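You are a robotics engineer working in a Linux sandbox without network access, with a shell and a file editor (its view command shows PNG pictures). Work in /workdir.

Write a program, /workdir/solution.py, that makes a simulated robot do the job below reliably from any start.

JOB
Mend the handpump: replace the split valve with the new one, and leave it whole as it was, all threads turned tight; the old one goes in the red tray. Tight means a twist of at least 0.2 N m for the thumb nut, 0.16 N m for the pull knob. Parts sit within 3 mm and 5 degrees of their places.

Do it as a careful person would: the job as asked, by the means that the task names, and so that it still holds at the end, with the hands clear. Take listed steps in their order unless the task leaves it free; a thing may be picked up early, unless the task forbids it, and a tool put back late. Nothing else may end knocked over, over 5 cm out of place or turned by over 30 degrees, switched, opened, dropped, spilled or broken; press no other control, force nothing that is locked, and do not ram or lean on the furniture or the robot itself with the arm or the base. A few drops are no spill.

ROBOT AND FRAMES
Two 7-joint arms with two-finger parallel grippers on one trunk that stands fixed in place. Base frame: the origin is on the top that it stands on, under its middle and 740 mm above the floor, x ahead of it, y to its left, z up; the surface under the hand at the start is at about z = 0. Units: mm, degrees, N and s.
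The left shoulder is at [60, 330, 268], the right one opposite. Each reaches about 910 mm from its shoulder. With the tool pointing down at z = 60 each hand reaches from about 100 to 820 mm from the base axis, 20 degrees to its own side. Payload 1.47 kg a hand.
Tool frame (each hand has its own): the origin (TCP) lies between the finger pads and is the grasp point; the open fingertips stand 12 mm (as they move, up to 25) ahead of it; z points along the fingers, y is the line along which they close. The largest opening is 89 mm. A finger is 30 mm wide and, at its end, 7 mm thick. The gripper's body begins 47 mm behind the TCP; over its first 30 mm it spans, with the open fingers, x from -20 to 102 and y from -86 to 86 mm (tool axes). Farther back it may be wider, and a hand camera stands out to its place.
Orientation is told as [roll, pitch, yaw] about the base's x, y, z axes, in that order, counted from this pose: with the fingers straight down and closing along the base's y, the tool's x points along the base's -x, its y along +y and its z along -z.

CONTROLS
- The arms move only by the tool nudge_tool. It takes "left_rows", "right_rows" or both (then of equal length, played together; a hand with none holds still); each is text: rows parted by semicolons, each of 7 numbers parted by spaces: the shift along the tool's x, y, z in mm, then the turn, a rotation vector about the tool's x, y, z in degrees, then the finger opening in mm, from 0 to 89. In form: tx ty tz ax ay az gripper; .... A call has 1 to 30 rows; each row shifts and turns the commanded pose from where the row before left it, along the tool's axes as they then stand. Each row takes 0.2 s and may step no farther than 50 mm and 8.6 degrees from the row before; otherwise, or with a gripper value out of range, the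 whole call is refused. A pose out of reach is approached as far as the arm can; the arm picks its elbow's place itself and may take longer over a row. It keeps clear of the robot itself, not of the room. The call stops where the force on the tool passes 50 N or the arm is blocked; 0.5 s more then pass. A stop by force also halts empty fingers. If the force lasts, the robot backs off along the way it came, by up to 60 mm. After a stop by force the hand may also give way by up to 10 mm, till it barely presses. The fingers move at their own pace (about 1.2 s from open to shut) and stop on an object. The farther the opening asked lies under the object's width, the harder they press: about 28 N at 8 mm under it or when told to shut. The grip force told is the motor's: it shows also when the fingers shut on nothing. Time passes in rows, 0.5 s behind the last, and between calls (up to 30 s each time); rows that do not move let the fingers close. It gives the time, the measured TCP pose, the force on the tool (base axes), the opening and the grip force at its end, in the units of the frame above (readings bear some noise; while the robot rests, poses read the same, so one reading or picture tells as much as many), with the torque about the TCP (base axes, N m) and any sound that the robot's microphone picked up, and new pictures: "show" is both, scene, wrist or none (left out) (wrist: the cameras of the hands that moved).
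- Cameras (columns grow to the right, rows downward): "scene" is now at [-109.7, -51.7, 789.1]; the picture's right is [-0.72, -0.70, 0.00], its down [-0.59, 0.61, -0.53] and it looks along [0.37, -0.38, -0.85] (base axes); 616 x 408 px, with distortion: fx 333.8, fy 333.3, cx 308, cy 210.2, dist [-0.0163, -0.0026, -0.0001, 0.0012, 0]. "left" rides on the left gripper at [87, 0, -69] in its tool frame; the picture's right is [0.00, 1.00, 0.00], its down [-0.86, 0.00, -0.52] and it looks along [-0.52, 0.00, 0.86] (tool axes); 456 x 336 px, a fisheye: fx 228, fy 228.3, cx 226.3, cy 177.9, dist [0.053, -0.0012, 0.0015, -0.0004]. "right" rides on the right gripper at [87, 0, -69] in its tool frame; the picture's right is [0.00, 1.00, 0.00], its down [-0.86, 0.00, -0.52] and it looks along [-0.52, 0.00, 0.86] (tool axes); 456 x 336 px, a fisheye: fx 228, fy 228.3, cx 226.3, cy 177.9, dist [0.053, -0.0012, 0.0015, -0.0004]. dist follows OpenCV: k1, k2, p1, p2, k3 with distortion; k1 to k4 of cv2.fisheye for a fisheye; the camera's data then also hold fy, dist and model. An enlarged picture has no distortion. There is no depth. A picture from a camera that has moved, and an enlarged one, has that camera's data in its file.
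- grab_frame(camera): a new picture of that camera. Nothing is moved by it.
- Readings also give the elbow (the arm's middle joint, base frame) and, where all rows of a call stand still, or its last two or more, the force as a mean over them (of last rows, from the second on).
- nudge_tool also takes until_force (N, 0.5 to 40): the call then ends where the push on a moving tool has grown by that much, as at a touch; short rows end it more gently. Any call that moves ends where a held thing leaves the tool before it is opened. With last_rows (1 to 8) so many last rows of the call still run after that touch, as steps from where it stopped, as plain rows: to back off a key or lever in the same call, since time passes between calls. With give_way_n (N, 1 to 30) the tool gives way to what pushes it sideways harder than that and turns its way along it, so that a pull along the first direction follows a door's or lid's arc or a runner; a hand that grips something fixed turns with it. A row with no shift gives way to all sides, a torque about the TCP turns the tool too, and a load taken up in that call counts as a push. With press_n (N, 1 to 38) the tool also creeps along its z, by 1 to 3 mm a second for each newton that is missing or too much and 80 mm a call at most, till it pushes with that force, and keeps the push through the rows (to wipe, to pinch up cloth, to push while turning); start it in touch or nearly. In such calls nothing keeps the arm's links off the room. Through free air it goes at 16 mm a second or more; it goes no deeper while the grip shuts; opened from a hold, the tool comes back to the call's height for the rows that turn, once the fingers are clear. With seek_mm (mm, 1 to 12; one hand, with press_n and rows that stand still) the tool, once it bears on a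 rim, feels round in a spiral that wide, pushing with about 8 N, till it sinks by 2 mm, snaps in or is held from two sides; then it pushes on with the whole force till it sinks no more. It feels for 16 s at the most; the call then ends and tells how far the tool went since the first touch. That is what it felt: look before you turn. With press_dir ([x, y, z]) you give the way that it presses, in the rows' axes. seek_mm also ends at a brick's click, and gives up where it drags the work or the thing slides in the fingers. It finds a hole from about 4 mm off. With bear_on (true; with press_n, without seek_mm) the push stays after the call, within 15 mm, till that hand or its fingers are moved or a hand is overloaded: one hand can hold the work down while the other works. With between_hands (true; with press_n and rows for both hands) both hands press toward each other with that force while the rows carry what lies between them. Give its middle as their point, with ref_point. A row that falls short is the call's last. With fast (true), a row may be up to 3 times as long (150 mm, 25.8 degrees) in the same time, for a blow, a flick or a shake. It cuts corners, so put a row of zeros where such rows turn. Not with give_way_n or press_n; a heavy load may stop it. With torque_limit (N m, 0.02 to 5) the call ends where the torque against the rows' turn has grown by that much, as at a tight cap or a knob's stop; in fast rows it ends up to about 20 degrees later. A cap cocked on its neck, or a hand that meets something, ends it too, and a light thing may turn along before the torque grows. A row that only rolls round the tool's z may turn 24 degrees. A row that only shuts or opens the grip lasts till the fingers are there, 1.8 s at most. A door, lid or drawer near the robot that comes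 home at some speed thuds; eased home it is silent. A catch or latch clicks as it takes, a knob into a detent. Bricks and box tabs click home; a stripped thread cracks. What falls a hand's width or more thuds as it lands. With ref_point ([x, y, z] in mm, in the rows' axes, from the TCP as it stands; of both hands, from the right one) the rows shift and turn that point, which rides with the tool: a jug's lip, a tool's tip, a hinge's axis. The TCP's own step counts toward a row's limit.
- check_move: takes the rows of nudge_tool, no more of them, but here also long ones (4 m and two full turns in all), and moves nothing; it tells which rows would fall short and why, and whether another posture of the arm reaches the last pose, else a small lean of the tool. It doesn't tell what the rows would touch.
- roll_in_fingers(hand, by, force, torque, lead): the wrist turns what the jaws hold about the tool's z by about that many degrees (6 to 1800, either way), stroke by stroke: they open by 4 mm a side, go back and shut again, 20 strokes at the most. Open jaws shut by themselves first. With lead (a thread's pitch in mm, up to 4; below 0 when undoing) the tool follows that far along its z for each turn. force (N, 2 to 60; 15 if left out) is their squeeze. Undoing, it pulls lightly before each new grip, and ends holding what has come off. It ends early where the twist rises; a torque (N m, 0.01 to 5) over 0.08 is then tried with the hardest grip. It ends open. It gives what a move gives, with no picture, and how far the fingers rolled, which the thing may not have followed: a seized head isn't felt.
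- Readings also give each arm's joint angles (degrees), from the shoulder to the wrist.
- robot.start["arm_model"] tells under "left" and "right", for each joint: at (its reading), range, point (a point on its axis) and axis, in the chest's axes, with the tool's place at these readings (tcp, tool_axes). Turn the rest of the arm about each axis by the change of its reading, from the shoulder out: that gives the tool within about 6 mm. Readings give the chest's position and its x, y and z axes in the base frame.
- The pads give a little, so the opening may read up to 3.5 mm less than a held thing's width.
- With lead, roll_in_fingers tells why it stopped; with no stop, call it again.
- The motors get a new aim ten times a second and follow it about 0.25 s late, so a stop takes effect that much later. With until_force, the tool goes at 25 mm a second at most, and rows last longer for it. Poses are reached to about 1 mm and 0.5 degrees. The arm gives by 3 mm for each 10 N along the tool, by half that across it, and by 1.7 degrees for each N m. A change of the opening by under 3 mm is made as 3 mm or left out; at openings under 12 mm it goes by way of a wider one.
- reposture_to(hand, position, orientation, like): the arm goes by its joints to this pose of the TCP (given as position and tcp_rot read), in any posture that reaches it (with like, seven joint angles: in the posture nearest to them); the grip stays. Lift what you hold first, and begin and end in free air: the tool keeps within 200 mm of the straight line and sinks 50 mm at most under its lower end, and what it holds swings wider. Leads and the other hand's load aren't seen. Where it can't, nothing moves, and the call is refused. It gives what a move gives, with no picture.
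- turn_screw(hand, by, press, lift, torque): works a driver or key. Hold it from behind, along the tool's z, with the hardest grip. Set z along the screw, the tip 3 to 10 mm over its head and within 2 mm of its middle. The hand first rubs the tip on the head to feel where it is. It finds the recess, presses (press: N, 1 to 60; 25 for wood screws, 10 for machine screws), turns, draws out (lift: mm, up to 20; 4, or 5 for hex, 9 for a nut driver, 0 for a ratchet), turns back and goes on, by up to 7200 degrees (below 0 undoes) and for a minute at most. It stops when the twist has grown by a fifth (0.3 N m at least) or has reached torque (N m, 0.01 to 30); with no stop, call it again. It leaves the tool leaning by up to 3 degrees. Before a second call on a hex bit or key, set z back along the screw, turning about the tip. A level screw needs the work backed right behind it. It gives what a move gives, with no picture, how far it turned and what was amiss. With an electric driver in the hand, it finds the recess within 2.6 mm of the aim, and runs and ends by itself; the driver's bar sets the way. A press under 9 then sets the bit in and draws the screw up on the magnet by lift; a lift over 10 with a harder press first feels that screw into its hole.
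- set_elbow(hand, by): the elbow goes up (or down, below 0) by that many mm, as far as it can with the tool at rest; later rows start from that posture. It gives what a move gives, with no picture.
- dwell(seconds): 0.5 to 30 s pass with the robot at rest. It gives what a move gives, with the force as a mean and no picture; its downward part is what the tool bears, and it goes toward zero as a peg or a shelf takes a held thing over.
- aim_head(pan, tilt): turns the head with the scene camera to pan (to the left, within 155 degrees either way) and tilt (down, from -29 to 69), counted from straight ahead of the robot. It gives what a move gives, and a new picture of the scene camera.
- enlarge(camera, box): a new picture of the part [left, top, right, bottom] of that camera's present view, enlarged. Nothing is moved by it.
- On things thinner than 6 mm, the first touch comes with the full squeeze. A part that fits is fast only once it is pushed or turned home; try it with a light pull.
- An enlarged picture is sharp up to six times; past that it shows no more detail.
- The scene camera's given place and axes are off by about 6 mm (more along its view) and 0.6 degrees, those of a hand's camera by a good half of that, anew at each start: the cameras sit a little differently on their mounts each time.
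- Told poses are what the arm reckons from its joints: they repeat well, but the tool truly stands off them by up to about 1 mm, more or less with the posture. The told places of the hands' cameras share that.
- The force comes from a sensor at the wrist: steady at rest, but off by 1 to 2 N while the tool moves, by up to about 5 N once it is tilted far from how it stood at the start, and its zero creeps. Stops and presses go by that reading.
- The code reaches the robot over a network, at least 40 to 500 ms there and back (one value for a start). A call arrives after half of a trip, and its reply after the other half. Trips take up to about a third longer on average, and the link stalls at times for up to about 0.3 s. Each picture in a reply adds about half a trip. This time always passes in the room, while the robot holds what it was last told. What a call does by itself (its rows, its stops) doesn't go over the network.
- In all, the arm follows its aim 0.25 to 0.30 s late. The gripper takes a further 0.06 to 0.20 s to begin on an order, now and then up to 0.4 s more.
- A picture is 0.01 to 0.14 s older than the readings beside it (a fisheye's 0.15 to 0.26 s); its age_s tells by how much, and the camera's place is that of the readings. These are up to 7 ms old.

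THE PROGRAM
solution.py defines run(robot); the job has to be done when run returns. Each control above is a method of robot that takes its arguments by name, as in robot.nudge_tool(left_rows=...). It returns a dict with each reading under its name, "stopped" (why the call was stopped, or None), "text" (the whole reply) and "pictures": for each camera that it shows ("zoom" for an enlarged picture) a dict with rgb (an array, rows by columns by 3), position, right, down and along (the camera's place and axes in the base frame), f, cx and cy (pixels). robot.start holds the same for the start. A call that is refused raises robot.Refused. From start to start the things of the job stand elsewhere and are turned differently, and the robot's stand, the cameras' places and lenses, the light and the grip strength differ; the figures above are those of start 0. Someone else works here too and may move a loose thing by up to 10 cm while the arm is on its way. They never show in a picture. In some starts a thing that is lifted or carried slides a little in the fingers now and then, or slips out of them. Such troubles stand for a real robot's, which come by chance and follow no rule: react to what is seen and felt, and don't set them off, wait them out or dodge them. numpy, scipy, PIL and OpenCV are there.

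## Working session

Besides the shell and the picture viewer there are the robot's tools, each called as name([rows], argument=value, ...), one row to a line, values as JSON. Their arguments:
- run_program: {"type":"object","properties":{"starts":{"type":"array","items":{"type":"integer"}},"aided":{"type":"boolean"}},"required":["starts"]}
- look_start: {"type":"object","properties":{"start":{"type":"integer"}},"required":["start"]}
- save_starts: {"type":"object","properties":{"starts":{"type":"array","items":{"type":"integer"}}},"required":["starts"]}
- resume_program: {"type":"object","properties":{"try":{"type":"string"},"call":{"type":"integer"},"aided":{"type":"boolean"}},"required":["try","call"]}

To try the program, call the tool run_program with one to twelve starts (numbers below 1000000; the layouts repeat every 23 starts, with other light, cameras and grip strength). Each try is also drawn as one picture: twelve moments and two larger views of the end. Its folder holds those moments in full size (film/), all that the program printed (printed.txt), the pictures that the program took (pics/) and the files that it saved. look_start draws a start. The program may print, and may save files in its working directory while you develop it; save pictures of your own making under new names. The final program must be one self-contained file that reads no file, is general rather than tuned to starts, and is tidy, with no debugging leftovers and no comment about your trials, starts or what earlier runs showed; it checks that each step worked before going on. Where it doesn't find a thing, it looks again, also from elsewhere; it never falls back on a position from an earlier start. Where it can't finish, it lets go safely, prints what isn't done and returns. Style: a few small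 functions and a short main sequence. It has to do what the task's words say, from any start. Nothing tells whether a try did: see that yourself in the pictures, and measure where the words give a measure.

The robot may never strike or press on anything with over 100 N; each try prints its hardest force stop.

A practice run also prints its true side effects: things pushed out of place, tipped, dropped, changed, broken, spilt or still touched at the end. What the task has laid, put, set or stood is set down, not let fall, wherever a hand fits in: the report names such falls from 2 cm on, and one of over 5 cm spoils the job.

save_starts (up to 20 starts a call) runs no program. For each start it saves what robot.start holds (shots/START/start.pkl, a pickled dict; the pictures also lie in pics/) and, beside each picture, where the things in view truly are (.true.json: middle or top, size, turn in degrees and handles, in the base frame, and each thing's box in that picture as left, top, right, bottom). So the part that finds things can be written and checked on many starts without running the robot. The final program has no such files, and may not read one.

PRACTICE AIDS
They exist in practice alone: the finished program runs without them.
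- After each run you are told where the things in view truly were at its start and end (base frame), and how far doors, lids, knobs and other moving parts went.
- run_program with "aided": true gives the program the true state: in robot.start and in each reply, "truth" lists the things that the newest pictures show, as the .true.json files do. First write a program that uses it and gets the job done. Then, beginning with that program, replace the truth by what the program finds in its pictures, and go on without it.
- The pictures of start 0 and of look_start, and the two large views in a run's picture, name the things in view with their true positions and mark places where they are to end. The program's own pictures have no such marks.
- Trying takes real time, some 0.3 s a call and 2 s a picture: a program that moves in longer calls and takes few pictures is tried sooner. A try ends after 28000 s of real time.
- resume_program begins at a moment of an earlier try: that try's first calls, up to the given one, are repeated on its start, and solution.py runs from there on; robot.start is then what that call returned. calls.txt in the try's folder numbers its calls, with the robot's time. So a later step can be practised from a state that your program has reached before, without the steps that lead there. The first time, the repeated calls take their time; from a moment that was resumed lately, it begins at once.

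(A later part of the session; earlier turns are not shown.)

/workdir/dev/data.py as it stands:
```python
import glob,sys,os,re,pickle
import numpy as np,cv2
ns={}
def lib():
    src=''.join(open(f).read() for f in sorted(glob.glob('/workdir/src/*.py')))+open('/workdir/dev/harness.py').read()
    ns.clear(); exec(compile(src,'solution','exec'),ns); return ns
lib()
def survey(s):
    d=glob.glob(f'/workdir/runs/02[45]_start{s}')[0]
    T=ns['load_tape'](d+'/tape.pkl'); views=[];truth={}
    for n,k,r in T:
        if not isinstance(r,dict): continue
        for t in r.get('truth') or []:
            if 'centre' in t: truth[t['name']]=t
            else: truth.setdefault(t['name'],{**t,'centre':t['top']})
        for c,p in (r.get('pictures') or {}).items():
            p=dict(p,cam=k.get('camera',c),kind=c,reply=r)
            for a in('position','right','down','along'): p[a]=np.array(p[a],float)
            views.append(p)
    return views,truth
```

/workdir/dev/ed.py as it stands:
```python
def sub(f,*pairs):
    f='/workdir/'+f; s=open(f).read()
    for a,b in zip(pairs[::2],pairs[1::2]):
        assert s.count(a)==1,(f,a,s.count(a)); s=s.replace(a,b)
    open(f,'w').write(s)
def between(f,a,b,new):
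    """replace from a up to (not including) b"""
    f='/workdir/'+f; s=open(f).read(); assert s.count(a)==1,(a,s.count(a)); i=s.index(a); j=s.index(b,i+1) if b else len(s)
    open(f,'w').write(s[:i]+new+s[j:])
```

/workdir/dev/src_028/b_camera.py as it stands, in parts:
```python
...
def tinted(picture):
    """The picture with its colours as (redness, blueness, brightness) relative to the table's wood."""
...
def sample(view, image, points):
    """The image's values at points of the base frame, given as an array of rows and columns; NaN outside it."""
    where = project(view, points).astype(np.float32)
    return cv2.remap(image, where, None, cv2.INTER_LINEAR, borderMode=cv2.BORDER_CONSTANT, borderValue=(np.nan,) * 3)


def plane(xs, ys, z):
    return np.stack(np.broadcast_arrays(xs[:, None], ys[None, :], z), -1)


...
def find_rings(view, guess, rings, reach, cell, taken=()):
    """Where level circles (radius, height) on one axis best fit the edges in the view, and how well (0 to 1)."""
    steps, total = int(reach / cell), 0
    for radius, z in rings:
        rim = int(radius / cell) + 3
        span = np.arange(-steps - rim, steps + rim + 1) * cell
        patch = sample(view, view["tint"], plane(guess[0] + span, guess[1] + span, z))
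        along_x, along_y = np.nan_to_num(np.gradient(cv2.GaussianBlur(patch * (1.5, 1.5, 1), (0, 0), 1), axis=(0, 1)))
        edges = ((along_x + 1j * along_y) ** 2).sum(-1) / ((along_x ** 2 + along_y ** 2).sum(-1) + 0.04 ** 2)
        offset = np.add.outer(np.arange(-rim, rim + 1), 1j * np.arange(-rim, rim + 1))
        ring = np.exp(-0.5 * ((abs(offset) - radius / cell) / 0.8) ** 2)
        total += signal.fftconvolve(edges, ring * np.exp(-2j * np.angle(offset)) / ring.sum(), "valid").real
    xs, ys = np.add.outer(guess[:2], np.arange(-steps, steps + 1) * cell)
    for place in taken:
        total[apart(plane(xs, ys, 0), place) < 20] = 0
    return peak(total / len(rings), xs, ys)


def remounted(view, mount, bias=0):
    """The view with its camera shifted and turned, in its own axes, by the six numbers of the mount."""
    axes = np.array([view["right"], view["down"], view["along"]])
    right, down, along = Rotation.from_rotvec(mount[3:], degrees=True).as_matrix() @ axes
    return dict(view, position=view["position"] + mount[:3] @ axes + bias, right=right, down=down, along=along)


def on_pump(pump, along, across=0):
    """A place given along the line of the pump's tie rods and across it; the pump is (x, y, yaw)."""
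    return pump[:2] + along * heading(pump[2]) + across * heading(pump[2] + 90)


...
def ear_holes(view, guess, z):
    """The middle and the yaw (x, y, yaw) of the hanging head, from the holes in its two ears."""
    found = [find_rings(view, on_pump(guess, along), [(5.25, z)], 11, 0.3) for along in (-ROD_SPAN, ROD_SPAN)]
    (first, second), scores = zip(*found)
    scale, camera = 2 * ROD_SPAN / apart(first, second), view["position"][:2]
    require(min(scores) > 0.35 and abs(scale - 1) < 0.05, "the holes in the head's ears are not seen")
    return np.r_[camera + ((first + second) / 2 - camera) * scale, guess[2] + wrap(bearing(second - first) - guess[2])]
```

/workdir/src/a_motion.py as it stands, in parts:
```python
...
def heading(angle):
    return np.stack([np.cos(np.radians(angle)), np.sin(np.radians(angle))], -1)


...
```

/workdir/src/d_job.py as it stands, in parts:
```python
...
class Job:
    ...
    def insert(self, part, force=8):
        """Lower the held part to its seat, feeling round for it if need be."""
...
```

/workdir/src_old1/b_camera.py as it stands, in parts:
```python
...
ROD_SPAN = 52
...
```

```bash
cd /workdir; cat > dev/c22.py <<'E'
import sys; sys.path.insert(0,'/workdir/dev')
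from data import *
# jumps of things between looks while not near the hand
for d in sys.argv[1:]:
    last={}
    with open('/workdir/runs/'+d+'/tape.pkl','rb') as f:
        i=-1
        while True:
            try: n,k,r=pickle.load(f)
            except EOFError: break
            i+=1
            if not isinstance(r,dict): continue
            for t in r.get('truth') or []:
                if 'centre' not in t or t['name']=='thumb nut': continue
                c=np.array(t['centre'],float); p=last.get(t['name'])
                if p is not None and 8<np.linalg.norm(c[:2]-p[0][:2])<125 and abs(c[2]-p[0][2])<3 and c[2]<110: print(d,i,t['name'],p[0],p[1],'->',c,t['yaw'],t.get('tilt'))
                last[t['name']]=(c,t['yaw'])
E
python dev/c22.py $(ls runs | grep '^02[78]_\|^037_'); grep -h "" runs/037_start43/printed.txt
```

```text
027_start0 183 comb frame [-109.  137.   60.] -45.0 -> [-134.  163.   60.] -45.0 0
027_start0 184 comb frame [-134.  163.   60.] -45.0 -> [-109.  137.   60.] -45.0 0
027_start0 184 comb frame [-109.  137.   60.] -45.0 -> [-134.  163.   60.] -45.0 0
027_start0 185 comb frame [-134.  163.   60.] -45.0 -> [-109.  137.   60.] -45.0 0
027_start0 185 comb frame [-109.  137.   60.] -45.0 -> [-134.  163.   60.] -45.0 0
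027_start0 186 comb frame [-134.  163.   60.] -45.0 -> [-109.  137.   60.] -45.0 0
027_start0 186 comb frame [-109.  137.   60.] -45.0 -> [-134.  163.   60.] -45.0 0
027_start0 187 comb frame [-134.  163.   60.] -45.0 -> [-109.  137.   60.] -45.0 0
027_start0 187 comb frame [-109.  137.   60.] -45.0 -> [-134.  163.   60.] -45.0 0
027_start0 188 comb frame [-134.  163.   60.] -45.0 -> [-109.  137.   60.] -45.0 0
027_start0 188 comb frame [-109.  137.   60.] -45.0 -> [-134.  163.   60.] -45.0 0
027_start0 189 comb frame [-134.  163.   60.] -45.0 -> [-109.  137.   60.] -45.0 0
027_start0 189 comb frame [-109.  137.   60.] -45.0 -> [-134.  163.   60.] -45.0 0
027_start0 190 comb frame [-134.  163.   60.] -45.0 -> [-109.  137.   60.] -45.0 0
027_start0 190 comb frame [-109.  137.   60.] -45.0 -> [-134.  163.   60.] -45.0 0
027_start0 191 comb frame [-134.  163.   60.] -45.0 -> [-109.  137.   60.] -45.0 0
027_start0 191 comb frame [-109.  137.   60.] -45.0 -> [-134.  163.   60.] -45.0 0
027_start0 192 comb frame [-134.  163.   60.] -45.0 -> [-109.  137.   60.] -45.0 0
027_start0 192 comb frame [-109.  137.   60.] -45.0 -> [-134.  163.   60.] -45.0 0
027_start0 193 comb frame [-134.  163.   60.] -45.0 -> [-109.  137.   60.] -45.0 0
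027_start0 193 comb frame [-109.  137.   60.] -45.0 -> [-134.  163.   60.] -45.0 0
027_start0 194 comb frame [-134.  163.   60.] -45.0 -> [-109.  137.   60.] -45.0 0
027_start0 194 comb frame [-109.  137.   60.] -45.0 -> [-134.  163.   60.] -45.0 0
027_start0 195 comb frame [-134.  163.   60.] -45.0 -> [-109.  137.   60.] -45.0 0
027_start0 195 comb frame [-109.  137.   60.] -45.0 -> [-134.  163.   60.] -45.0 0
027_start0 196 comb frame [-134.  163.   60.] -45.0 -> [-109.  137.   60.] -45.0 0
027_start0 196 comb frame [-109.  137.   60.] -45.0 -> [-134.  163.   60.] -45.0 0
027_start0 197 comb frame [-134.  163.   60.] -45.0 -> [-109.  137.   60.] -45.0 0
027_start0 197 comb frame [-109.  137.   60.] -45.0 -> [-134.  163.   60.] -45.0 0
027_start0 198 comb frame [-134.  163.   60.] -45.0 -> [-109.  137.   60.] -45.0 0
027_start0 198 comb frame [-109.  137.   60.] -45.0 -> [-134.  163.   60.] -45.0 0
027_start0 199 comb frame [-134.  163.   60.] -45.0 -> [-109.  137.   60.] -45.0 0
027_start0 199 comb frame [-109.  137.   60.] -45.0 -> [-134.  163.   60.] -45.0 0
027_start0 200 comb frame [-134.  163.   60.] -45.0 -> [-109.  137.   60.] -45.0 0
027_start0 200 comb frame [-109.  137.   60.] -45.0 -> [-134.  163.   60.] -45.0 0
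027_start0 201 comb frame [-134.  163.   60.] -45.0 -> [-109.  137.   60.] -45.0 0
027_start0 201 comb frame [-109.  137.   60.] -45.0 -> [-134.  163.   60.] -45.0 0
027_start0 202 comb frame [-134.  163.   60.] -45.0 -> [-109.  137.   60.] -45.0 0
027_start0 202 comb frame [-109.  137.   60.] -45.0 -> [-134.  163.   60.] -45.0 0
027_start0 203 comb frame [-134.  163.   60.] -45.0 -> [-109.  137.   60.] -45.0 0
027_start0 203 comb frame [-109.  137.   60.] -45.0 -> [-134.  163.   60.] -45.0 0
027_start0 204 comb frame [-134.  163.   60.] -45.0 -> [-109.  137.   60.] -45.0 0
027_start0 204 comb frame [-109.  137.   60.] -45.0 -> [-134.  163.   60.] -45.0 0
027_start0 205 comb frame [-134.  163.   60.] -45.0 -> [-109.  137.   60.] -45.0 0
027_start0 205 comb frame [-109.  137.   60.] -45.0 -> [-134.  163.   60.] -45.0 0
027_start0 206 comb frame [-134.  163.   60.] -45.0 -> [-109.  137.   60.] -45.0 0
027_start0 206 comb frame [-109.  137.   60.] -45.0 -> [-134.  163.   60.] -45.0 0
027_start0 207 comb frame [-134.  163.   60.] -45.0 -> [-109.  137.   60.] -45.0 0
027_start0 207 comb frame [-109.  137.   60.] -45.0 -> [-134.  163.   60.] -45.0 0
027_start0 208 comb frame [-134.  163.   60.] -45.0 -> [-109.  137.   60.] -45.0 0
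027_start0 208 comb frame [-109.  137.   60.] -45.0 -> [-134.  163.   60.] -45.0 0
027_start0 209 comb frame [-134.  163.   60.] -45.0 -> [-109.  137.   60.] -45.0 0
027_start0 209 comb frame [-109.  137.   60.] -45.0 -> [-134.  163.   60.] -45.0 0
027_start0 210 comb frame [-134.  163.   60.] -45.0 -> [-109.  137.   60.] -45.0 0
027_start0 210 comb frame [-109.  137.   60.] -45.0 -> [-134.  163.   60.] -45.0 0
027_start0 211 comb frame [-134.  163.   60.] -45.0 -> [-109.  137.   60.] -45.0 0
027_start0 211 comb frame [-109.  137.   60.] -45.0 -> [-134.  163.   60.] -45.0 0
027_start0 212 comb frame [-134.  163.   60.] -45.0 -> [-109.  137.   60.] -45.0 0
027_start0 212 comb frame [-109.  137.   60.] -45.0 -> [-134.  163.   60.] -45.0 0
027_start0 213 comb frame [-134.  163.   60.] -45.0 -> [-109.  137.   60.] -45.0 0
027_start0 213 comb frame [-109.  137.   60.] -45.0 -> [-134.  163.   60.] -45.0 0
027_start0 214 comb frame [-134.  163.   60.] -45.0 -> [-109.  137.   60.] -45.0 0
027_start0 214 comb frame [-109.  137.   60.] -45.0 -> [-134.  163.   60.] -45.0 0
027_start0 215 comb frame [-134.  163.   60.] -45.0 -> [-109.  137.   60.] -45.0 0
027_start0 215 comb frame [-109.  137.   60.] -45.0 -> [-134.  163.   60.] -45.0 0
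027_start0 216 comb frame [-134.  163.   60.] -45.0 -> [-109.  137.   60.] -45.0 0
027_start0 216 comb frame [-109.  137.   60.] -45.0 -> [-134.  163.   60.] -45.0 0
027_start0 217 comb frame [-134.  163.   60.] -45.0 -> [-109.  137.   60.] -45.0 0
027_start0 217 comb frame [-109.  137.   60.] -45.0 -> [-134.  163.   60.] -45.0 0
027_start0 218 comb frame [-134.  163.   60.] -45.0 -> [-109.  137.   60.] -45.0 0
027_start0 218 comb frame [-109.  137.   60.] -45.0 -> [-134.  163.   60.] -45.0 0
027_start0 219 comb frame [-134.  163.   60.] -45.0 -> [-109.  137.   60.] -45.0 0
027_start0 219 comb frame [-109.  137.   60.] -45.0 -> [-134.  163.   60.] -45.0 0
027_start0 220 comb frame [-134.  163.   60.] -45.0 -> [-109.  137.   60.] -45.0 0
027_start0 220 comb frame [-109.  137.   60.] -45.0 -> [-134.  163.   60.] -45.0 0
027_start0 221 comb frame [-134.  163.   60.] -45.0 -> [-109.  137.   60.] -45.0 0
027_start0 221 comb frame [-109.  137.   60.] -45.0 -> [-134.  163.   60.] -45.0 0
027_start0 222 comb frame [-134.  163.   60.] -45.0 -> [-109.  137.   60.] -45.0 0
027_start0 222 comb frame [-109.  137.   60.] -45.0 -> [-134.  163.   60.] -45.0 0
027_start0 223 comb frame [-134.  163.   60.] -45.0 -> [-109.  137.   60.] -45.0 0
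027_start0 223 comb frame [-109.  137.   60.] -45.0 -> [-134.  163.   60.] -45.0 0
027_start0 224 comb frame [-134.  163.   60.] -45.0 -> [-109.  137.   60.] -45.0 0
027_start0 224 comb frame [-109.  137.   60.] -45.0 -> [-134.  163.   60.] -45.0 0
027_start0 225 comb frame [-134.  163.   60.] -45.0 -> [-109.  137.   60.] -45.0 0
027_start0 225 comb frame [-109.  137.   60.] -45.0 -> [-134.  163.   60.] -45.0 0
027_start0 226 comb frame [-134.  163.   60.] -45.0 -> [-109.  137.   60.] -45.0 0
027_start0 226 comb frame [-109.  137.   60.] -45.0 -> [-134.  163.   60.] -45.0 0
027_start0 227 comb frame [-134.  163.   60.] -45.0 -> [-109.  137.   60.] -45.0 0
027_start0 227 comb frame [-109.  137.   60.] -45.0 -> [-134.  163.   60.] -45.0 0
027_start0 228 comb frame [-134.  163.   60.] -45.0 -> [-109.  137.   60.] -45.0 0
027_start0 228 comb frame [-109.  137.   60.] -45.0 -> [-134.  163.   60.] -45.0 0
027_start0 229 comb frame [-134.  163.   60.] -45.0 -> [-109.  137.   60.] -45.0 0
027_start0 229 comb frame [-109.  137.   60.] -45.0 -> [-134.  163.   60.] -45.0 0
027_start0 230 comb frame [-134.  163.   60.] -45.0 -> [-109.  137.   60.] -45.0 0
027_start0 230 comb frame [-109.  137.   60.] -45.0 -> [-134.  163.   60.] -45.0 0
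027_start0 231 comb frame [-134.  163.   60.] -45.0 -> [-109.  137.   60.] -45.0 0
027_start0 231 comb frame [-109.  137.   60.] -45.0 -> [-134.  163.   60.] -45.0 0
027_start0 232 comb frame [-134.  163.   60.] -45.0 -> [-109.  137.   60.] -45.0 0
027_start0 232 comb frame [-109.  137.   60.] -45.0 -> [-134.  163.   60.] -45.0 0
027_start0 233 comb frame [-134.  163.   60.] -45.0 -> [-109.  137.   60.] -45.0 0
027_start0 233 comb frame [-109.  137.   60.] -45.0 -> [-134.  163.   60.] -45.0 0
027_start0 234 comb frame [-134.  163.   60.] -45.0 -> [-109.  137.   60.] -45.0 0
027_start0 234 comb frame [-109.  137.   60.] -45.0 -> [-134.  163.   60.] -45.0 0
027_start0 235 comb frame [-134.  163.   60.] -45.0 -> [-109.  137.   60.] -45.0 0
027_start0 235 comb frame [-109.  137.   60.] -45.0 -> [-134.  163.   60.] -45.0 0
027_start0 236 comb frame [-134.  163.   60.] -45.0 -> [-109.  137.   60.] -45.0 0
027_start0 236 comb frame [-109.  137.   60.] -45.0 -> [-134.  163.   60.] -45.0 0
027_start0 237 comb frame [-134.  163.   60.] -45.0 -> [-109.  137.   60.] -45.0 0
027_start0 237 comb frame [-109.  137.   60.] -45.0 -> [-134.  163.   60.] -45.0 0
027_start0 238 comb frame [-134.  163.   60.] -45.0 -> [-109.  137.   60.] -45.0 0
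027_start0 238 comb frame [-109.  137.   60.] -45.0 -> [-134.  163.   60.] -45.0 0
027_start0 239 comb frame [-134.  163.   60.] -45.0 -> [-109.  137.   60.] -45.0 0
027_start0 239 comb frame [-109.  137.   60.] -45.0 -> [-134.  163.   60.] -45.0 0
027_start0 240 comb frame [-134.  163.   60.] -45.0 -> [-109.  137.   60.] -45.0 0
027_start0 240 comb frame [-109.  137.   60.] -45.0 -> [-134.  163.   60.] -45.0 0
027_start0 241 comb frame [-134.  163.   60.] -45.0 -> [-109.  137.   60.] -45.0 0
027_start0 558 comb frame [-109.  137.   60.] -45.0 -> [-134.  163.   60.] -45.0 0
027_start0 559 comb frame [-134.  163.   60.] -45.0 -> [-109.  137.   60.] -45.0 0
027_start0 559 comb frame [-109.  137.   60.] -45.0 -> [-134.  163.   60.] -45.0 0
027_start0 560 comb frame [-134.  163.   60.] -45.0 -> [-109.  137.   60.] -45.0 0
027_start0 560 comb frame [-109.  137.   60.] -45.0 -> [-134.  163.   60.] -45.0 0
027_start0 561 comb frame [-134.  163.   60.] -45.0 -> [-109.  137.   60.] -45.0 0
027_start0 562 comb frame [-109.  137.   60.] -45.0 -> [-134.  163.   60.] -45.0 0
027_start0 563 comb frame [-134.  163.   60.] -45.0 -> [-109.  137.   60.] -45.0 0
027_start0 563 comb frame [-109.  137.   60.] -45.0 -> [-134.  163.   60.] -45.0 0
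027_start0 564 comb frame [-134.  163.   60.] -45.0 -> [-109.  137.   60.] -45.0 0
027_start0 564 comb frame [-109.  137.   60.] -45.0 -> [-134.  163.   60.] -45.0 0
027_start0 565 comb frame [-134.  163.   60.] -45.0 -> [-109.  137.   60.] -45.0 0
027_start0 565 comb frame [-109.  137.   60.] -45.0 -> [-134.  163.   60.] -45.0 0
027_start0 566 comb frame [-134.  163.   60.] -45.0 -> [-109.  137.   60.] -45.0 0
027_start0 566 comb frame [-109.  137.   60.] -45.0 -> [-134.  163.   60.] -45.0 0
027_start0 567 comb frame [-134.  163.   60.] -45.0 -> [-109.  137.   60.] -45.0 0
027_start0 567 comb frame [-109.  137.   60.] -45.0 -> [-134.  163.   60.] -45.0 0
027_start0 568 comb frame [-134.  163.   60.] -45.0 -> [-109.  137.   60.] -45.0 0
027_start0 568 comb frame [-109.  137.   60.] -45.0 -> [-134.  163.   60.] -45.0 0
027_start0 569 comb frame [-134.  163.   60.] -45.0 -> [-109.  137.   60.] -45.0 0
027_start0 569 comb frame [-109.  137.   60.] -45.0 -> [-134.  163.   60.] -45.0 0
027_start0 570 comb frame [-134.  163.   60.] -45.0 -> [-109.  137.   60.] -45.0 0
027_start0 570 comb frame [-109.  137.   60.] -45.0 -> [-134.  163.   60.] -45.0 0
027_start0 571 comb frame [-134.  163.   60.] -45.0 -> [-109.  137.   60.] -45.0 0
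027_start0 571 comb frame [-109.  137.   60.] -45.0 -> [-134.  163.   60.] -45.0 0
027_start0 572 comb frame [-134.  163.   60.] -45.0 -> [-109.  137.   60.] -45.0 0
027_start0 572 comb frame [-109.  137.   60.] -45.0 -> [-134.  163.   60.] -45.0 0
027_start0 573 comb frame [-134.  163.   60.] -45.0 -> [-109.  137.   60.] -45.0 0
027_start0 573 comb frame [-109.  137.   60.] -45.0 -> [-134.  163.   60.] -45.0 0
027_start0 574 comb frame [-134.  163.   60.] -45.0 -> [-109.  137.   60.] -45.0 0
027_start0 574 comb frame [-109.  137.   60.] -45.0 -> [-134.  163.   60.] -45.0 0
027_start0 575 comb frame [-134.  163.   60.] -45.0 -> [-109.  137.   60.] -45.0 0
027_start0 575 comb frame [-109.  137.   60.] -45.0 -> [-134.  163.   60.] -45.0 0
027_start0 576 comb frame [-134.  163.   60.] -45.0 -> [-109.  137.   60.] -45.0 0
027_start0 576 comb frame [-109.  137.   60.] -45.0 -> [-134.  163.   60.] -45.0 0
027_start0 577 comb frame [-134.  163.   60.] -45.0 -> [-109.  137.   60.] -45.0 0
027_start0 577 comb frame [-109.  137.   60.] -45.0 -> [-134.  163.   60.] -45.0 0
027_start0 578 comb frame [-134.  163.   60.] -45.0 -> [-109.  137.   60.] -45.0 0
027_start0 578 comb frame [-109.  137.   60.] -45.0 -> [-134.  163.   60.] -45.0 0
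027_start0 579 comb frame [-134.  163.   60.] -45.0 -> [-109.  137.   60.] -45.0 0
027_start0 579 comb frame [-109.  137.   60.] -45.0 -> [-134.  163.   60.] -45.0 0
027_start0 580 comb frame [-134.  163.   60.] -45.0 -> [-109.  137.   60.] -45.0 0
027_start0 580 comb frame [-109.  137.   60.] -45.0 -> [-134.  163.   60.] -45.0 0
027_start0 581 comb frame [-134.  163.   60.] -45.0 -> [-109.  137.   60.] -45.0 0
027_start0 581 comb frame [-109.  137.   60.] -45.0 -> [-134.  163.   60.] -45.0 0
027_start0 582 comb frame [-134.  163.   60.] -45.0 -> [-109.  137.   60.] -45.0 0
027_start0 582 comb frame [-109.  137.   60.] -45.0 -> [-134.  163.   60.] -45.0 0
027_start0 583 comb frame [-134.  163.   60.] -45.0 -> [-109.  137.   60.] -45.0 0
027_start0 583 comb frame [-109.  137.   60.] -45.0 -> [-134.  163.   60.] -45.0 0
027_start0 584 comb frame [-134.  163.   60.] -45.0 -> [-109.  137.   60.] -45.0 0
027_start0 584 comb frame [-109.  137.   60.] -45.0 -> [-134.  163.   60.] -45.0 0
027_start0 585 comb frame [-134.  163.   60.] -45.0 -> [-109.  137.   60.] -45.0 0
027_start0 585 comb frame [-109.  137.   60.] -45.0 -> [-134.  163.   60.] -45.0 0
027_start0 586 comb frame [-134.  163.   60.] -45.0 -> [-109.  137.   60.] -45.0 0
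027_start0 586 comb frame [-109.  137.   60.] -45.0 -> [-134.  163.   60.] -45.0 0
027_start0 587 comb frame [-134.  163.   60.] -45.0 -> [-109.  137.   60.] -45.0 0
027_start0 587 comb frame [-109.  137.   60.] -45.0 -> [-134.  163.   60.] -45.0 0
027_start0 588 comb frame [-134.  163.   60.] -45.0 -> [-109.  137.   60.] -45.0 0
027_start0 588 comb frame [-109.  137.   60.] -45.0 -> [-134.  163.   60.] -45.0 0
027_start0 589 comb frame [-134.  163.   60.] -45.0 -> [-109.  137.   60.] -45.0 0
027_start0 589 comb frame [-109.  137.   60.] -45.0 -> [-134.  163.   60.] -45.0 0
027_start0 590 comb frame [-134.  163.   60.] -45.0 -> [-109.  137.   60.] -45.0 0
027_start0 590 comb frame [-109.  137.   60.] -45.0 -> [-134.  163.   60.] -45.0 0
027_start0 591 comb frame [-134.  163.   60.] -45.0 -> [-109.  137.   60.] -45.0 0
027_start0 591 comb frame [-109.  137.   60.] -45.0 -> [-134.  163.   60.] -45.0 0
< truncated lines 182-11409 >
...  80. -546.   60.] 90.0 0
037_start45 669 comb frame [  80. -546.   60.] 90.0 -> [  80. -582.   60.] 90.0 0
037_start45 669 comb frame [  80. -582.   60.] 90.0 -> [  80. -546.   60.] 90.0 0
037_start45 670 comb frame [  80. -546.   60.] 90.0 -> [  80. -582.   60.] 90.0 0
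037_start45 670 comb frame [  80. -582.   60.] 90.0 -> [  80. -546.   60.] 90.0 0
037_start45 671 comb frame [  80. -546.   60.] 90.0 -> [  80. -582.   60.] 90.0 0
037_start45 671 comb frame [  80. -582.   60.] 90.0 -> [  80. -546.   60.] 90.0 0
037_start45 672 comb frame [  80. -546.   60.] 90.0 -> [  80. -582.   60.] 90.0 0
037_start45 672 comb frame [  80. -582.   60.] 90.0 -> [  80. -546.   60.] 90.0 0
037_start45 673 comb frame [  80. -546.   60.] 90.0 -> [  80. -582.   60.] 90.0 0
037_start45 673 comb frame [  80. -582.   60.] 90.0 -> [  80. -546.   60.] 90.0 0
037_start45 674 comb frame [  80. -546.   60.] 90.0 -> [  80. -582.   60.] 90.0 0
037_start45 674 comb frame [  80. -582.   60.] 90.0 -> [  80. -546.   60.] 90.0 0
037_start45 675 comb frame [  80. -546.   60.] 90.0 -> [  80. -582.   60.] 90.0 0
037_start45 675 comb frame [  80. -582.   60.] 90.0 -> [  80. -546.   60.] 90.0 0
037_start45 676 comb frame [  80. -546.   60.] 90.0 -> [  80. -582.   60.] 90.0 0
037_start45 676 comb frame [  80. -582.   60.] 90.0 -> [  80. -546.   60.] 90.0 0
037_start45 677 comb frame [  80. -546.   60.] 90.0 -> [  80. -582.   60.] 90.0 0
037_start45 677 comb frame [  80. -582.   60.] 90.0 -> [  80. -546.   60.] 90.0 0
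037_start45 678 comb frame [  80. -546.   60.] 90.0 -> [  80. -582.   60.] 90.0 0
037_start45 678 comb frame [  80. -582.   60.] 90.0 -> [  80. -546.   60.] 90.0 0
037_start45 679 comb frame [  80. -546.   60.] 90.0 -> [  80. -582.   60.] 90.0 0
037_start45 679 comb frame [  80. -582.   60.] 90.0 -> [  80. -546.   60.] 90.0 0
037_start45 680 comb frame [  80. -546.   60.] 90.0 -> [  80. -582.   60.] 90.0 0
037_start45 680 comb frame [  80. -582.   60.] 90.0 -> [  80. -546.   60.] 90.0 0
037_start45 681 comb frame [  80. -546.   60.] 90.0 -> [  80. -582.   60.] 90.0 0
037_start45 681 comb frame [  80. -582.   60.] 90.0 -> [  80. -546.   60.] 90.0 0
037_start45 682 comb frame [  80. -546.   60.] 90.0 -> [  80. -582.   60.] 90.0 0
037_start45 682 comb frame [  80. -582.   60.] 90.0 -> [  80. -546.   60.] 90.0 0
037_start45 683 comb frame [  80. -546.   60.] 90.0 -> [  80. -582.   60.] 90.0 0
037_start45 683 comb frame [  80. -582.   60.] 90.0 -> [  80. -546.   60.] 90.0 0
037_start45 684 comb frame [  80. -546.   60.] 90.0 -> [  80. -582.   60.] 90.0 0
037_start45 684 comb frame [  80. -582.   60.] 90.0 -> [  80. -546.   60.] 90.0 0
037_start45 685 comb frame [  80. -546.   60.] 90.0 -> [  80. -582.   60.] 90.0 0
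037_start45 685 comb frame [  80. -582.   60.] 90.0 -> [  80. -546.   60.] 90.0 0
037_start45 686 comb frame [  80. -546.   60.] 90.0 -> [  80. -582.   60.] 90.0 0
037_start45 686 comb frame [  80. -582.   60.] 90.0 -> [  80. -546.   60.] 90.0 0
037_start45 687 comb frame [  80. -546.   60.] 90.0 -> [  80. -582.   60.] 90.0 0
037_start45 687 comb frame [  80. -582.   60.] 90.0 -> [  80. -546.   60.] 90.0 0
037_start45 688 comb frame [  80. -546.   60.] 90.0 -> [  80. -582.   60.] 90.0 0
037_start45 688 comb frame [  80. -582.   60.] 90.0 -> [  80. -546.   60.] 90.0 0
037_start45 689 comb frame [  80. -546.   60.] 90.0 -> [  80. -582.   60.] 90.0 0
037_start45 689 comb frame [  80. -582.   60.] 90.0 -> [  80. -546.   60.] 90.0 0
037_start45 690 comb frame [  80. -546.   60.] 90.0 -> [  80. -582.   60.] 90.0 0
037_start45 690 comb frame [  80. -582.   60.] 90.0 -> [  80. -546.   60.] 90.0 0
037_start45 691 comb frame [  80. -546.   60.] 90.0 -> [  80. -582.   60.] 90.0 0
037_start45 691 comb frame [  80. -582.   60.] 90.0 -> [  80. -546.   60.] 90.0 0
037_start45 692 comb frame [  80. -546.   60.] 90.0 -> [  80. -582.   60.] 90.0 0
037_start45 692 comb frame [  80. -582.   60.] 90.0 -> [  80. -546.   60.] 90.0 0
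037_start45 693 comb frame [  80. -546.   60.] 90.0 -> [  80. -582.   60.] 90.0 0
037_start45 693 comb frame [  80. -582.   60.] 90.0 -> [  80. -546.   60.] 90.0 0
037_start45 694 comb frame [  80. -546.   60.] 90.0 -> [  80. -582.   60.] 90.0 0
037_start45 694 comb frame [  80. -582.   60.] 90.0 -> [  80. -546.   60.] 90.0 0
037_start45 695 comb frame [  80. -546.   60.] 90.0 -> [  80. -582.   60.] 90.0 0
037_start45 695 comb frame [  80. -582.   60.] 90.0 -> [  80. -546.   60.] 90.0 0
037_start45 696 comb frame [  80. -546.   60.] 90.0 -> [  80. -582.   60.] 90.0 0
037_start45 696 comb frame [  80. -582.   60.] 90.0 -> [  80. -546.   60.] 90.0 0
037_start45 697 comb frame [  80. -546.   60.] 90.0 -> [  80. -582.   60.] 90.0 0
037_start45 697 comb frame [  80. -582.   60.] 90.0 -> [  80. -546.   60.] 90.0 0
037_start45 698 comb frame [  80. -546.   60.] 90.0 -> [  80. -582.   60.] 90.0 0
037_start45 698 comb frame [  80. -582.   60.] 90.0 -> [  80. -546.   60.] 90.0 0
037_start45 699 comb frame [  80. -546.   60.] 90.0 -> [  80. -582.   60.] 90.0 0
037_start45 699 comb frame [  80. -582.   60.] 90.0 -> [  80. -546.   60.] 90.0 0
037_start45 700 comb frame [  80. -546.   60.] 90.0 -> [  80. -582.   60.] 90.0 0
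037_start45 700 comb frame [  80. -582.   60.] 90.0 -> [  80. -546.   60.] 90.0 0
037_start45 701 comb frame [  80. -546.   60.] 90.0 -> [  80. -582.   60.] 90.0 0
037_start45 701 comb frame [  80. -582.   60.] 90.0 -> [  80. -546.   60.] 90.0 0
037_start45 702 comb frame [  80. -546.   60.] 90.0 -> [  80. -582.   60.] 90.0 0
037_start45 702 comb frame [  80. -582.   60.] 90.0 -> [  80. -546.   60.] 90.0 0
037_start45 703 comb frame [  80. -546.   60.] 90.0 -> [  80. -582.   60.] 90.0 0
037_start45 703 comb frame [  80. -582.   60.] 90.0 -> [  80. -546.   60.] 90.0 0
037_start45 704 comb frame [  80. -546.   60.] 90.0 -> [  80. -582.   60.] 90.0 0
037_start45 704 comb frame [  80. -582.   60.] 90.0 -> [  80. -546.   60.] 90.0 0
037_start45 705 comb frame [  80. -546.   60.] 90.0 -> [  80. -582.   60.] 90.0 0
037_start45 705 comb frame [  80. -582.   60.] 90.0 -> [  80. -546.   60.] 90.0 0
037_start45 706 comb frame [  80. -546.   60.] 90.0 -> [  80. -582.   60.] 90.0 0
037_start45 706 comb frame [  80. -582.   60.] 90.0 -> [  80. -546.   60.] 90.0 0
037_start45 707 comb frame [  80. -546.   60.] 90.0 -> [  80. -582.   60.] 90.0 0
037_start45 707 comb frame [  80. -582.   60.] 90.0 -> [  80. -546.   60.] 90.0 0
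037_start45 708 comb frame [  80. -546.   60.] 90.0 -> [  80. -582.   60.] 90.0 0
037_start45 708 comb frame [  80. -582.   60.] 90.0 -> [  80. -546.   60.] 90.0 0
037_start45 709 comb frame [  80. -546.   60.] 90.0 -> [  80. -582.   60.] 90.0 0
037_start45 709 comb frame [  80. -582.   60.] 90.0 -> [  80. -546.   60.] 90.0 0
037_start45 710 comb frame [  80. -546.   60.] 90.0 -> [  80. -582.   60.] 90.0 0
037_start45 710 comb frame [  80. -582.   60.] 90.0 -> [  80. -546.   60.] 90.0 0
037_start45 711 comb frame [  80. -546.   60.] 90.0 -> [  80. -582.   60.] 90.0 0
037_start45 711 comb frame [  80. -582.   60.] 90.0 -> [  80. -546.   60.] 90.0 0
037_start45 712 comb frame [  80. -546.   60.] 90.0 -> [  80. -582.   60.] 90.0 0
037_start45 712 comb frame [  80. -582.   60.] 90.0 -> [  80. -546.   60.] 90.0 0
037_start45 713 comb frame [  80. -546.   60.] 90.0 -> [  80. -582.   60.] 90.0 0
037_start45 713 comb frame [  80. -582.   60.] 90.0 -> [  80. -546.   60.] 90.0 0
037_start45 714 comb frame [  80. -546.   60.] 90.0 -> [  80. -582.   60.] 90.0 0
037_start45 714 comb frame [  80. -582.   60.] 90.0 -> [  80. -546.   60.] 90.0 0
037_start45 715 comb frame [  80. -546.   60.] 90.0 -> [  80. -582.   60.] 90.0 0
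037_start45 715 comb frame [  80. -582.   60.] 90.0 -> [  80. -546.   60.] 90.0 0
037_start45 716 comb frame [  80. -546.   60.] 90.0 -> [  80. -582.   60.] 90.0 0
037_start45 716 comb frame [  80. -582.   60.] 90.0 -> [  80. -546.   60.] 90.0 0
037_start45 717 comb frame [  80. -546.   60.] 90.0 -> [  80. -582.   60.] 90.0 0
037_start45 717 comb frame [  80. -582.   60.] 90.0 -> [  80. -546.   60.] 90.0 0
037_start45 718 comb frame [  80. -546.   60.] 90.0 -> [  80. -582.   60.] 90.0 0
037_start45 718 comb frame [  80. -582.   60.] 90.0 -> [  80. -546.   60.] 90.0 0
037_start45 719 comb frame [  80. -546.   60.] 90.0 -> [  80. -582.   60.] 90.0 0
037_start45 719 comb frame [  80. -582.   60.] 90.0 -> [  80. -546.   60.] 90.0 0
037_start45 720 comb frame [  80. -546.   60.] 90.0 -> [  80. -582.   60.] 90.0 0
037_start45 720 comb frame [  80. -582.   60.] 90.0 -> [  80. -546.   60.] 90.0 0
037_start45 721 comb frame [  80. -546.   60.] 90.0 -> [  80. -582.   60.] 90.0 0
037_start45 721 comb frame [  80. -582.   60.] 90.0 -> [  80. -546.   60.] 90.0 0
037_start45 722 comb frame [  80. -546.   60.] 90.0 -> [  80. -582.   60.] 90.0 0
037_start45 722 comb frame [  80. -582.   60.] 90.0 -> [  80. -546.   60.] 90.0 0
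037_start45 723 comb frame [  80. -546.   60.] 90.0 -> [  80. -582.   60.] 90.0 0
037_start45 723 comb frame [  80. -582.   60.] 90.0 -> [  80. -546.   60.] 90.0 0
037_start45 724 comb frame [  80. -546.   60.] 90.0 -> [  80. -582.   60.] 90.0 0
037_start45 724 comb frame [  80. -582.   60.] 90.0 -> [  80. -546.   60.] 90.0 0
037_start45 725 comb frame [  80. -546.   60.] 90.0 -> [  80. -582.   60.] 90.0 0
037_start45 725 comb frame [  80. -582.   60.] 90.0 -> [  80. -546.   60.] 90.0 0
037_start45 726 comb frame [  80. -546.   60.] 90.0 -> [  80. -582.   60.] 90.0 0
037_start45 726 comb frame [  80. -582.   60.] 90.0 -> [  80. -546.   60.] 90.0 0
037_start45 727 comb frame [  80. -546.   60.] 90.0 -> [  80. -582.   60.] 90.0 0
037_start45 727 comb frame [  80. -582.   60.] 90.0 -> [  80. -546.   60.] 90.0 0
037_start45 728 comb frame [  80. -546.   60.] 90.0 -> [  80. -582.   60.] 90.0 0
037_start45 728 comb frame [  80. -582.   60.] 90.0 -> [  80. -546.   60.] 90.0 0
037_start45 729 comb frame [  80. -546.   60.] 90.0 -> [  80. -582.   60.] 90.0 0
037_start45 729 comb frame [  80. -582.   60.] 90.0 -> [  80. -546.   60.] 90.0 0
037_start45 730 comb frame [  80. -546.   60.] 90.0 -> [  80. -582.   60.] 90.0 0
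037_start45 730 comb frame [  80. -582.   60.] 90.0 -> [  80. -546.   60.] 90.0 0
037_start45 731 comb frame [  80. -546.   60.] 90.0 -> [  80. -582.   60.] 90.0 0
037_start45 731 comb frame [  80. -582.   60.] 90.0 -> [  80. -546.   60.] 90.0 0
037_start45 732 comb frame [  80. -546.   60.] 90.0 -> [  80. -582.   60.] 90.0 0
037_start45 732 comb frame [  80. -582.   60.] 90.0 -> [  80. -546.   60.] 90.0 0
037_start45 733 comb frame [  80. -546.   60.] 90.0 -> [  80. -582.   60.] 90.0 0
037_start45 733 comb frame [  80. -582.   60.] 90.0 -> [  80. -546.   60.] 90.0 0
037_start45 734 comb frame [  80. -546.   60.] 90.0 -> [  80. -582.   60.] 90.0 0
037_start45 734 comb frame [  80. -582.   60.] 90.0 -> [  80. -546.   60.] 90.0 0
037_start45 735 comb frame [  80. -546.   60.] 90.0 -> [  80. -582.   60.] 90.0 0
037_start45 735 comb frame [  80. -582.   60.] 90.0 -> [  80. -546.   60.] 90.0 0
037_start45 736 comb frame [  80. -546.   60.] 90.0 -> [  80. -582.   60.] 90.0 0
037_start45 736 comb frame [  80. -582.   60.] 90.0 -> [  80. -546.   60.] 90.0 0
037_start45 737 comb frame [  80. -546.   60.] 90.0 -> [  80. -582.   60.] 90.0 0
037_start45 737 comb frame [  80. -582.   60.] 90.0 -> [  80. -546.   60.] 90.0 0
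037_start45 738 comb frame [  80. -546.   60.] 90.0 -> [  80. -582.   60.] 90.0 0
037_start45 738 comb frame [  80. -582.   60.] 90.0 -> [  80. -546.   60.] 90.0 0
037_start45 739 comb frame [  80. -546.   60.] 90.0 -> [  80. -582.   60.] 90.0 0
037_start45 739 comb frame [  80. -582.   60.] 90.0 -> [  80. -546.   60.] 90.0 0
037_start45 740 comb frame [  80. -546.   60.] 90.0 -> [  80. -582.   60.] 90.0 0
037_start45 740 comb frame [  80. -582.   60.] 90.0 -> [  80. -546.   60.] 90.0 0
037_start45 741 comb frame [  80. -546.   60.] 90.0 -> [  80. -582.   60.] 90.0 0
037_start45 741 comb frame [  80. -582.   60.] 90.0 -> [  80. -546.   60.] 90.0 0
037_start45 742 comb frame [  80. -546.   60.] 90.0 -> [  80. -582.   60.] 90.0 0
037_start45 742 comb frame [  80. -582.   60.] 90.0 -> [  80. -546.   60.] 90.0 0
037_start45 743 comb frame [  80. -546.   60.] 90.0 -> [  80. -582.   60.] 90.0 0
037_start45 743 comb frame [  80. -582.   60.] 90.0 -> [  80. -546.   60.] 90.0 0
037_start45 744 comb frame [  80. -546.   60.] 90.0 -> [  80. -582.   60.] 90.0 0
037_start45 744 comb frame [  80. -582.   60.] 90.0 -> [  80. -546.   60.] 90.0 0
037_start45 745 comb frame [  80. -546.   60.] 90.0 -> [  80. -582.   60.] 90.0 0
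037_start45 745 comb frame [  80. -582.   60.] 90.0 -> [  80. -546.   60.] 90.0 0
037_start45 746 comb frame [  80. -546.   60.] 90.0 -> [  80. -582.   60.] 90.0 0
037_start45 746 comb frame [  80. -582.   60.] 90.0 -> [  80. -546.   60.] 90.0 0
037_start45 747 comb frame [  80. -546.   60.] 90.0 -> [  80. -582.   60.] 90.0 0
037_start45 747 comb frame [  80. -582.   60.] 90.0 -> [  80. -546.   60.] 90.0 0
037_start45 748 comb frame [  80. -546.   60.] 90.0 -> [  80. -582.   60.] 90.0 0
037_start45 748 comb frame [  80. -582.   60.] 90.0 -> [  80. -546.   60.] 90.0 0
037_start45 749 comb frame [  80. -546.   60.] 90.0 -> [  80. -582.   60.] 90.0 0
037_start45 749 comb frame [  80. -582.   60.] 90.0 -> [  80. -546.   60.] 90.0 0
037_start45 750 comb frame [  80. -546.   60.] 90.0 -> [  80. -582.   60.] 90.0 0
037_start45 750 comb frame [  80. -582.   60.] 90.0 -> [  80. -546.   60.] 90.0 0
037_start45 751 comb frame [  80. -546.   60.] 90.0 -> [  80. -582.   60.] 90.0 0
037_start45 751 comb frame [  80. -582.   60.] 90.0 -> [  80. -546.   60.] 90.0 0
037_start45 752 comb frame [  80. -546.   60.] 90.0 -> [  80. -582.   60.] 90.0 0
037_start45 752 comb frame [  80. -582.   60.] 90.0 -> [  80. -546.   60.] 90.0 0
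037_start45 753 comb frame [  80. -546.   60.] 90.0 -> [  80. -582.   60.] 90.0 0
037_start45 753 comb frame [  80. -582.   60.] 90.0 -> [  80. -546.   60.] 90.0 0
037_start45 754 comb frame [  80. -546.   60.] 90.0 -> [  80. -582.   60.] 90.0 0
037_start45 754 comb frame [  80. -582.   60.] 90.0 -> [  80. -546.   60.] 90.0 0
037_start45 755 comb frame [  80. -546.   60.] 90.0 -> [  80. -582.   60.] 90.0 0
037_start45 755 comb frame [  80. -582.   60.] 90.0 -> [  80. -546.   60.] 90.0 0
037_start45 755 comb frame [  80. -546.   60.] 90.0 -> [  80. -510.   60.] 90.0 0
037_start45 756 comb frame [  80. -510.   60.] 90.0 -> [  80. -582.   60.] 90.0 0
037_start45 756 comb frame [  80. -582.   60.] 90.0 -> [  80. -546.   60.] 90.0 0
037_start45 756 comb frame [  80. -546.   60.] 90.0 -> [  80. -510.   60.] 90.0 0
take off the first nut: the arm was stopped: stopped in row 15 (left hand): the held thing left the tool; the commanded pose is now the measured one
put the split valve in the tray: the arm was stopped: stopped in row 5 (left hand): the held thing left the tool; the commanded pose is now the measured one
The pump is mended.
sim 1714 real 1711 calls 795
```

```bash
cd /workdir; sed -i "s/ or t\['name'\]=='thumb nut'/ or t['name'] not in ('new valve','split valve','pump barrel','red tray','pump head')/" dev/c22.py; python dev/c22.py $(ls runs | grep '^02[78]_\|^037_') | head -24 | cut -c1-150
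```

```text
027_start2 345 pump barrel [505. -44.  34.] -117.0 -> [592. -78.  34.] -119.0 0
037_start39 334 new valve [ 217. -511.   10.] 43.0 -> [ 291. -512.   10.] 46.0 0
037_start44 394 pump barrel [264. 175.  34.] -57.0 -> [230. 249.  34.] -57.0 0
```

```bash
cd /workdir; cp -r src dev/src_037; python - <<'E'
import sys; sys.path.insert(0,'/workdir/dev')
from ed import *
sub('src/b_camera.py','''    """Where level circles (radius, height) on one axis best fit the edges in the view, and how well (0 to 1)."""
    steps, total = int(reach / cell), 0
    for radius, z in rings:
        rim = int(radius / cell) + 3
        span = np.arange(-steps - rim, steps + rim + 1) * cell
        patch = sample(view, view["tint"], plane(guess[0] + span, guess[1] + span, z))
''','''    """Where level circles (radius, height and, if off the axis, x and y) best fit the view's edges, and how well (0 to 1)."""
    steps, total = int(reach / cell), 0
    for radius, z, *offset in rings:
        rim = int(radius / cell) + 3
        xs, ys = np.add.outer(guess[:2] + (offset or 0), np.arange(-steps - rim, steps + rim + 1) * cell)
        patch = sample(view, view["tint"], plane(xs, ys, z))
''','''    """The middle and the yaw (x, y, yaw) of the hanging head, from the holes in its two ears."""
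    found = [find_rings(view, on_pump(guess, along), [(5.25, z)], 11, 0.3) for along in (-ROD_SPAN, ROD_SPAN)]
    (first, second), scores = zip(*found)
''','''    """The middle and the yaw (x, y, yaw) of the hanging head, from the holes in its ears, under those of the guide plate."""
    ears = np.outer((-ROD_SPAN, ROD_SPAN), heading(guess[2]))
    middle, _ = find_rings(view, guess, [(5.25, z + up, *ear) for ear in ears for up in (0, 36.5)], 12, 1)
    (first, second), scores = zip(*(find_rings(view, middle + ear, [(5.25, z)], 6, 0.3) for ear in ears))
''')
E
cat > dev/c21.py <<'E'
import sys; sys.path.insert(0,'/workdir/dev')
from data import *
globals().update(ns)
bad=np.zeros(7,int);n=0
for d,i,pic,mount,pos,yaw in pickle.load(open('/workdir/dev/heads.pkl','rb')):
    v=remounted(tinted(pic),mount); z=pos[2]-144; guess=np.r_[pos[:2],yaw]; n+=1
    ref=ear_holes(v,guess,z)
    if d.endswith('35') and i<720: print(d,i,np.round(ref-guess,1))
    for k,dg in enumerate([(6,0,0),(-6,0,0),(0,6,0),(0,-6,0),(0,0,3),(0,0,-3),(0,0,5)]):
        try: r=ear_holes(v,guess+dg,z); bad[k]+=np.abs(r-ref).max()>1.2
        except Trouble: bad[k]+=1
print(n,bad)
E
python dev/c21.py | head
```

```text
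037_start35 607 [ 4.2 -0.2 -1.1]
037_start35 643 [ 5.4  1.5 -0.9]
037_start35 675 [ 3.2 -0.6 -0.9]
037_start35 677 [ 3.2 -0.6 -0.9]
037_start35 684 [3.2 0.2 0.2]
037_start35 716 [ 6.  -0.9  0.3]
78 [ 0  0  0  0  9  1 39]
```

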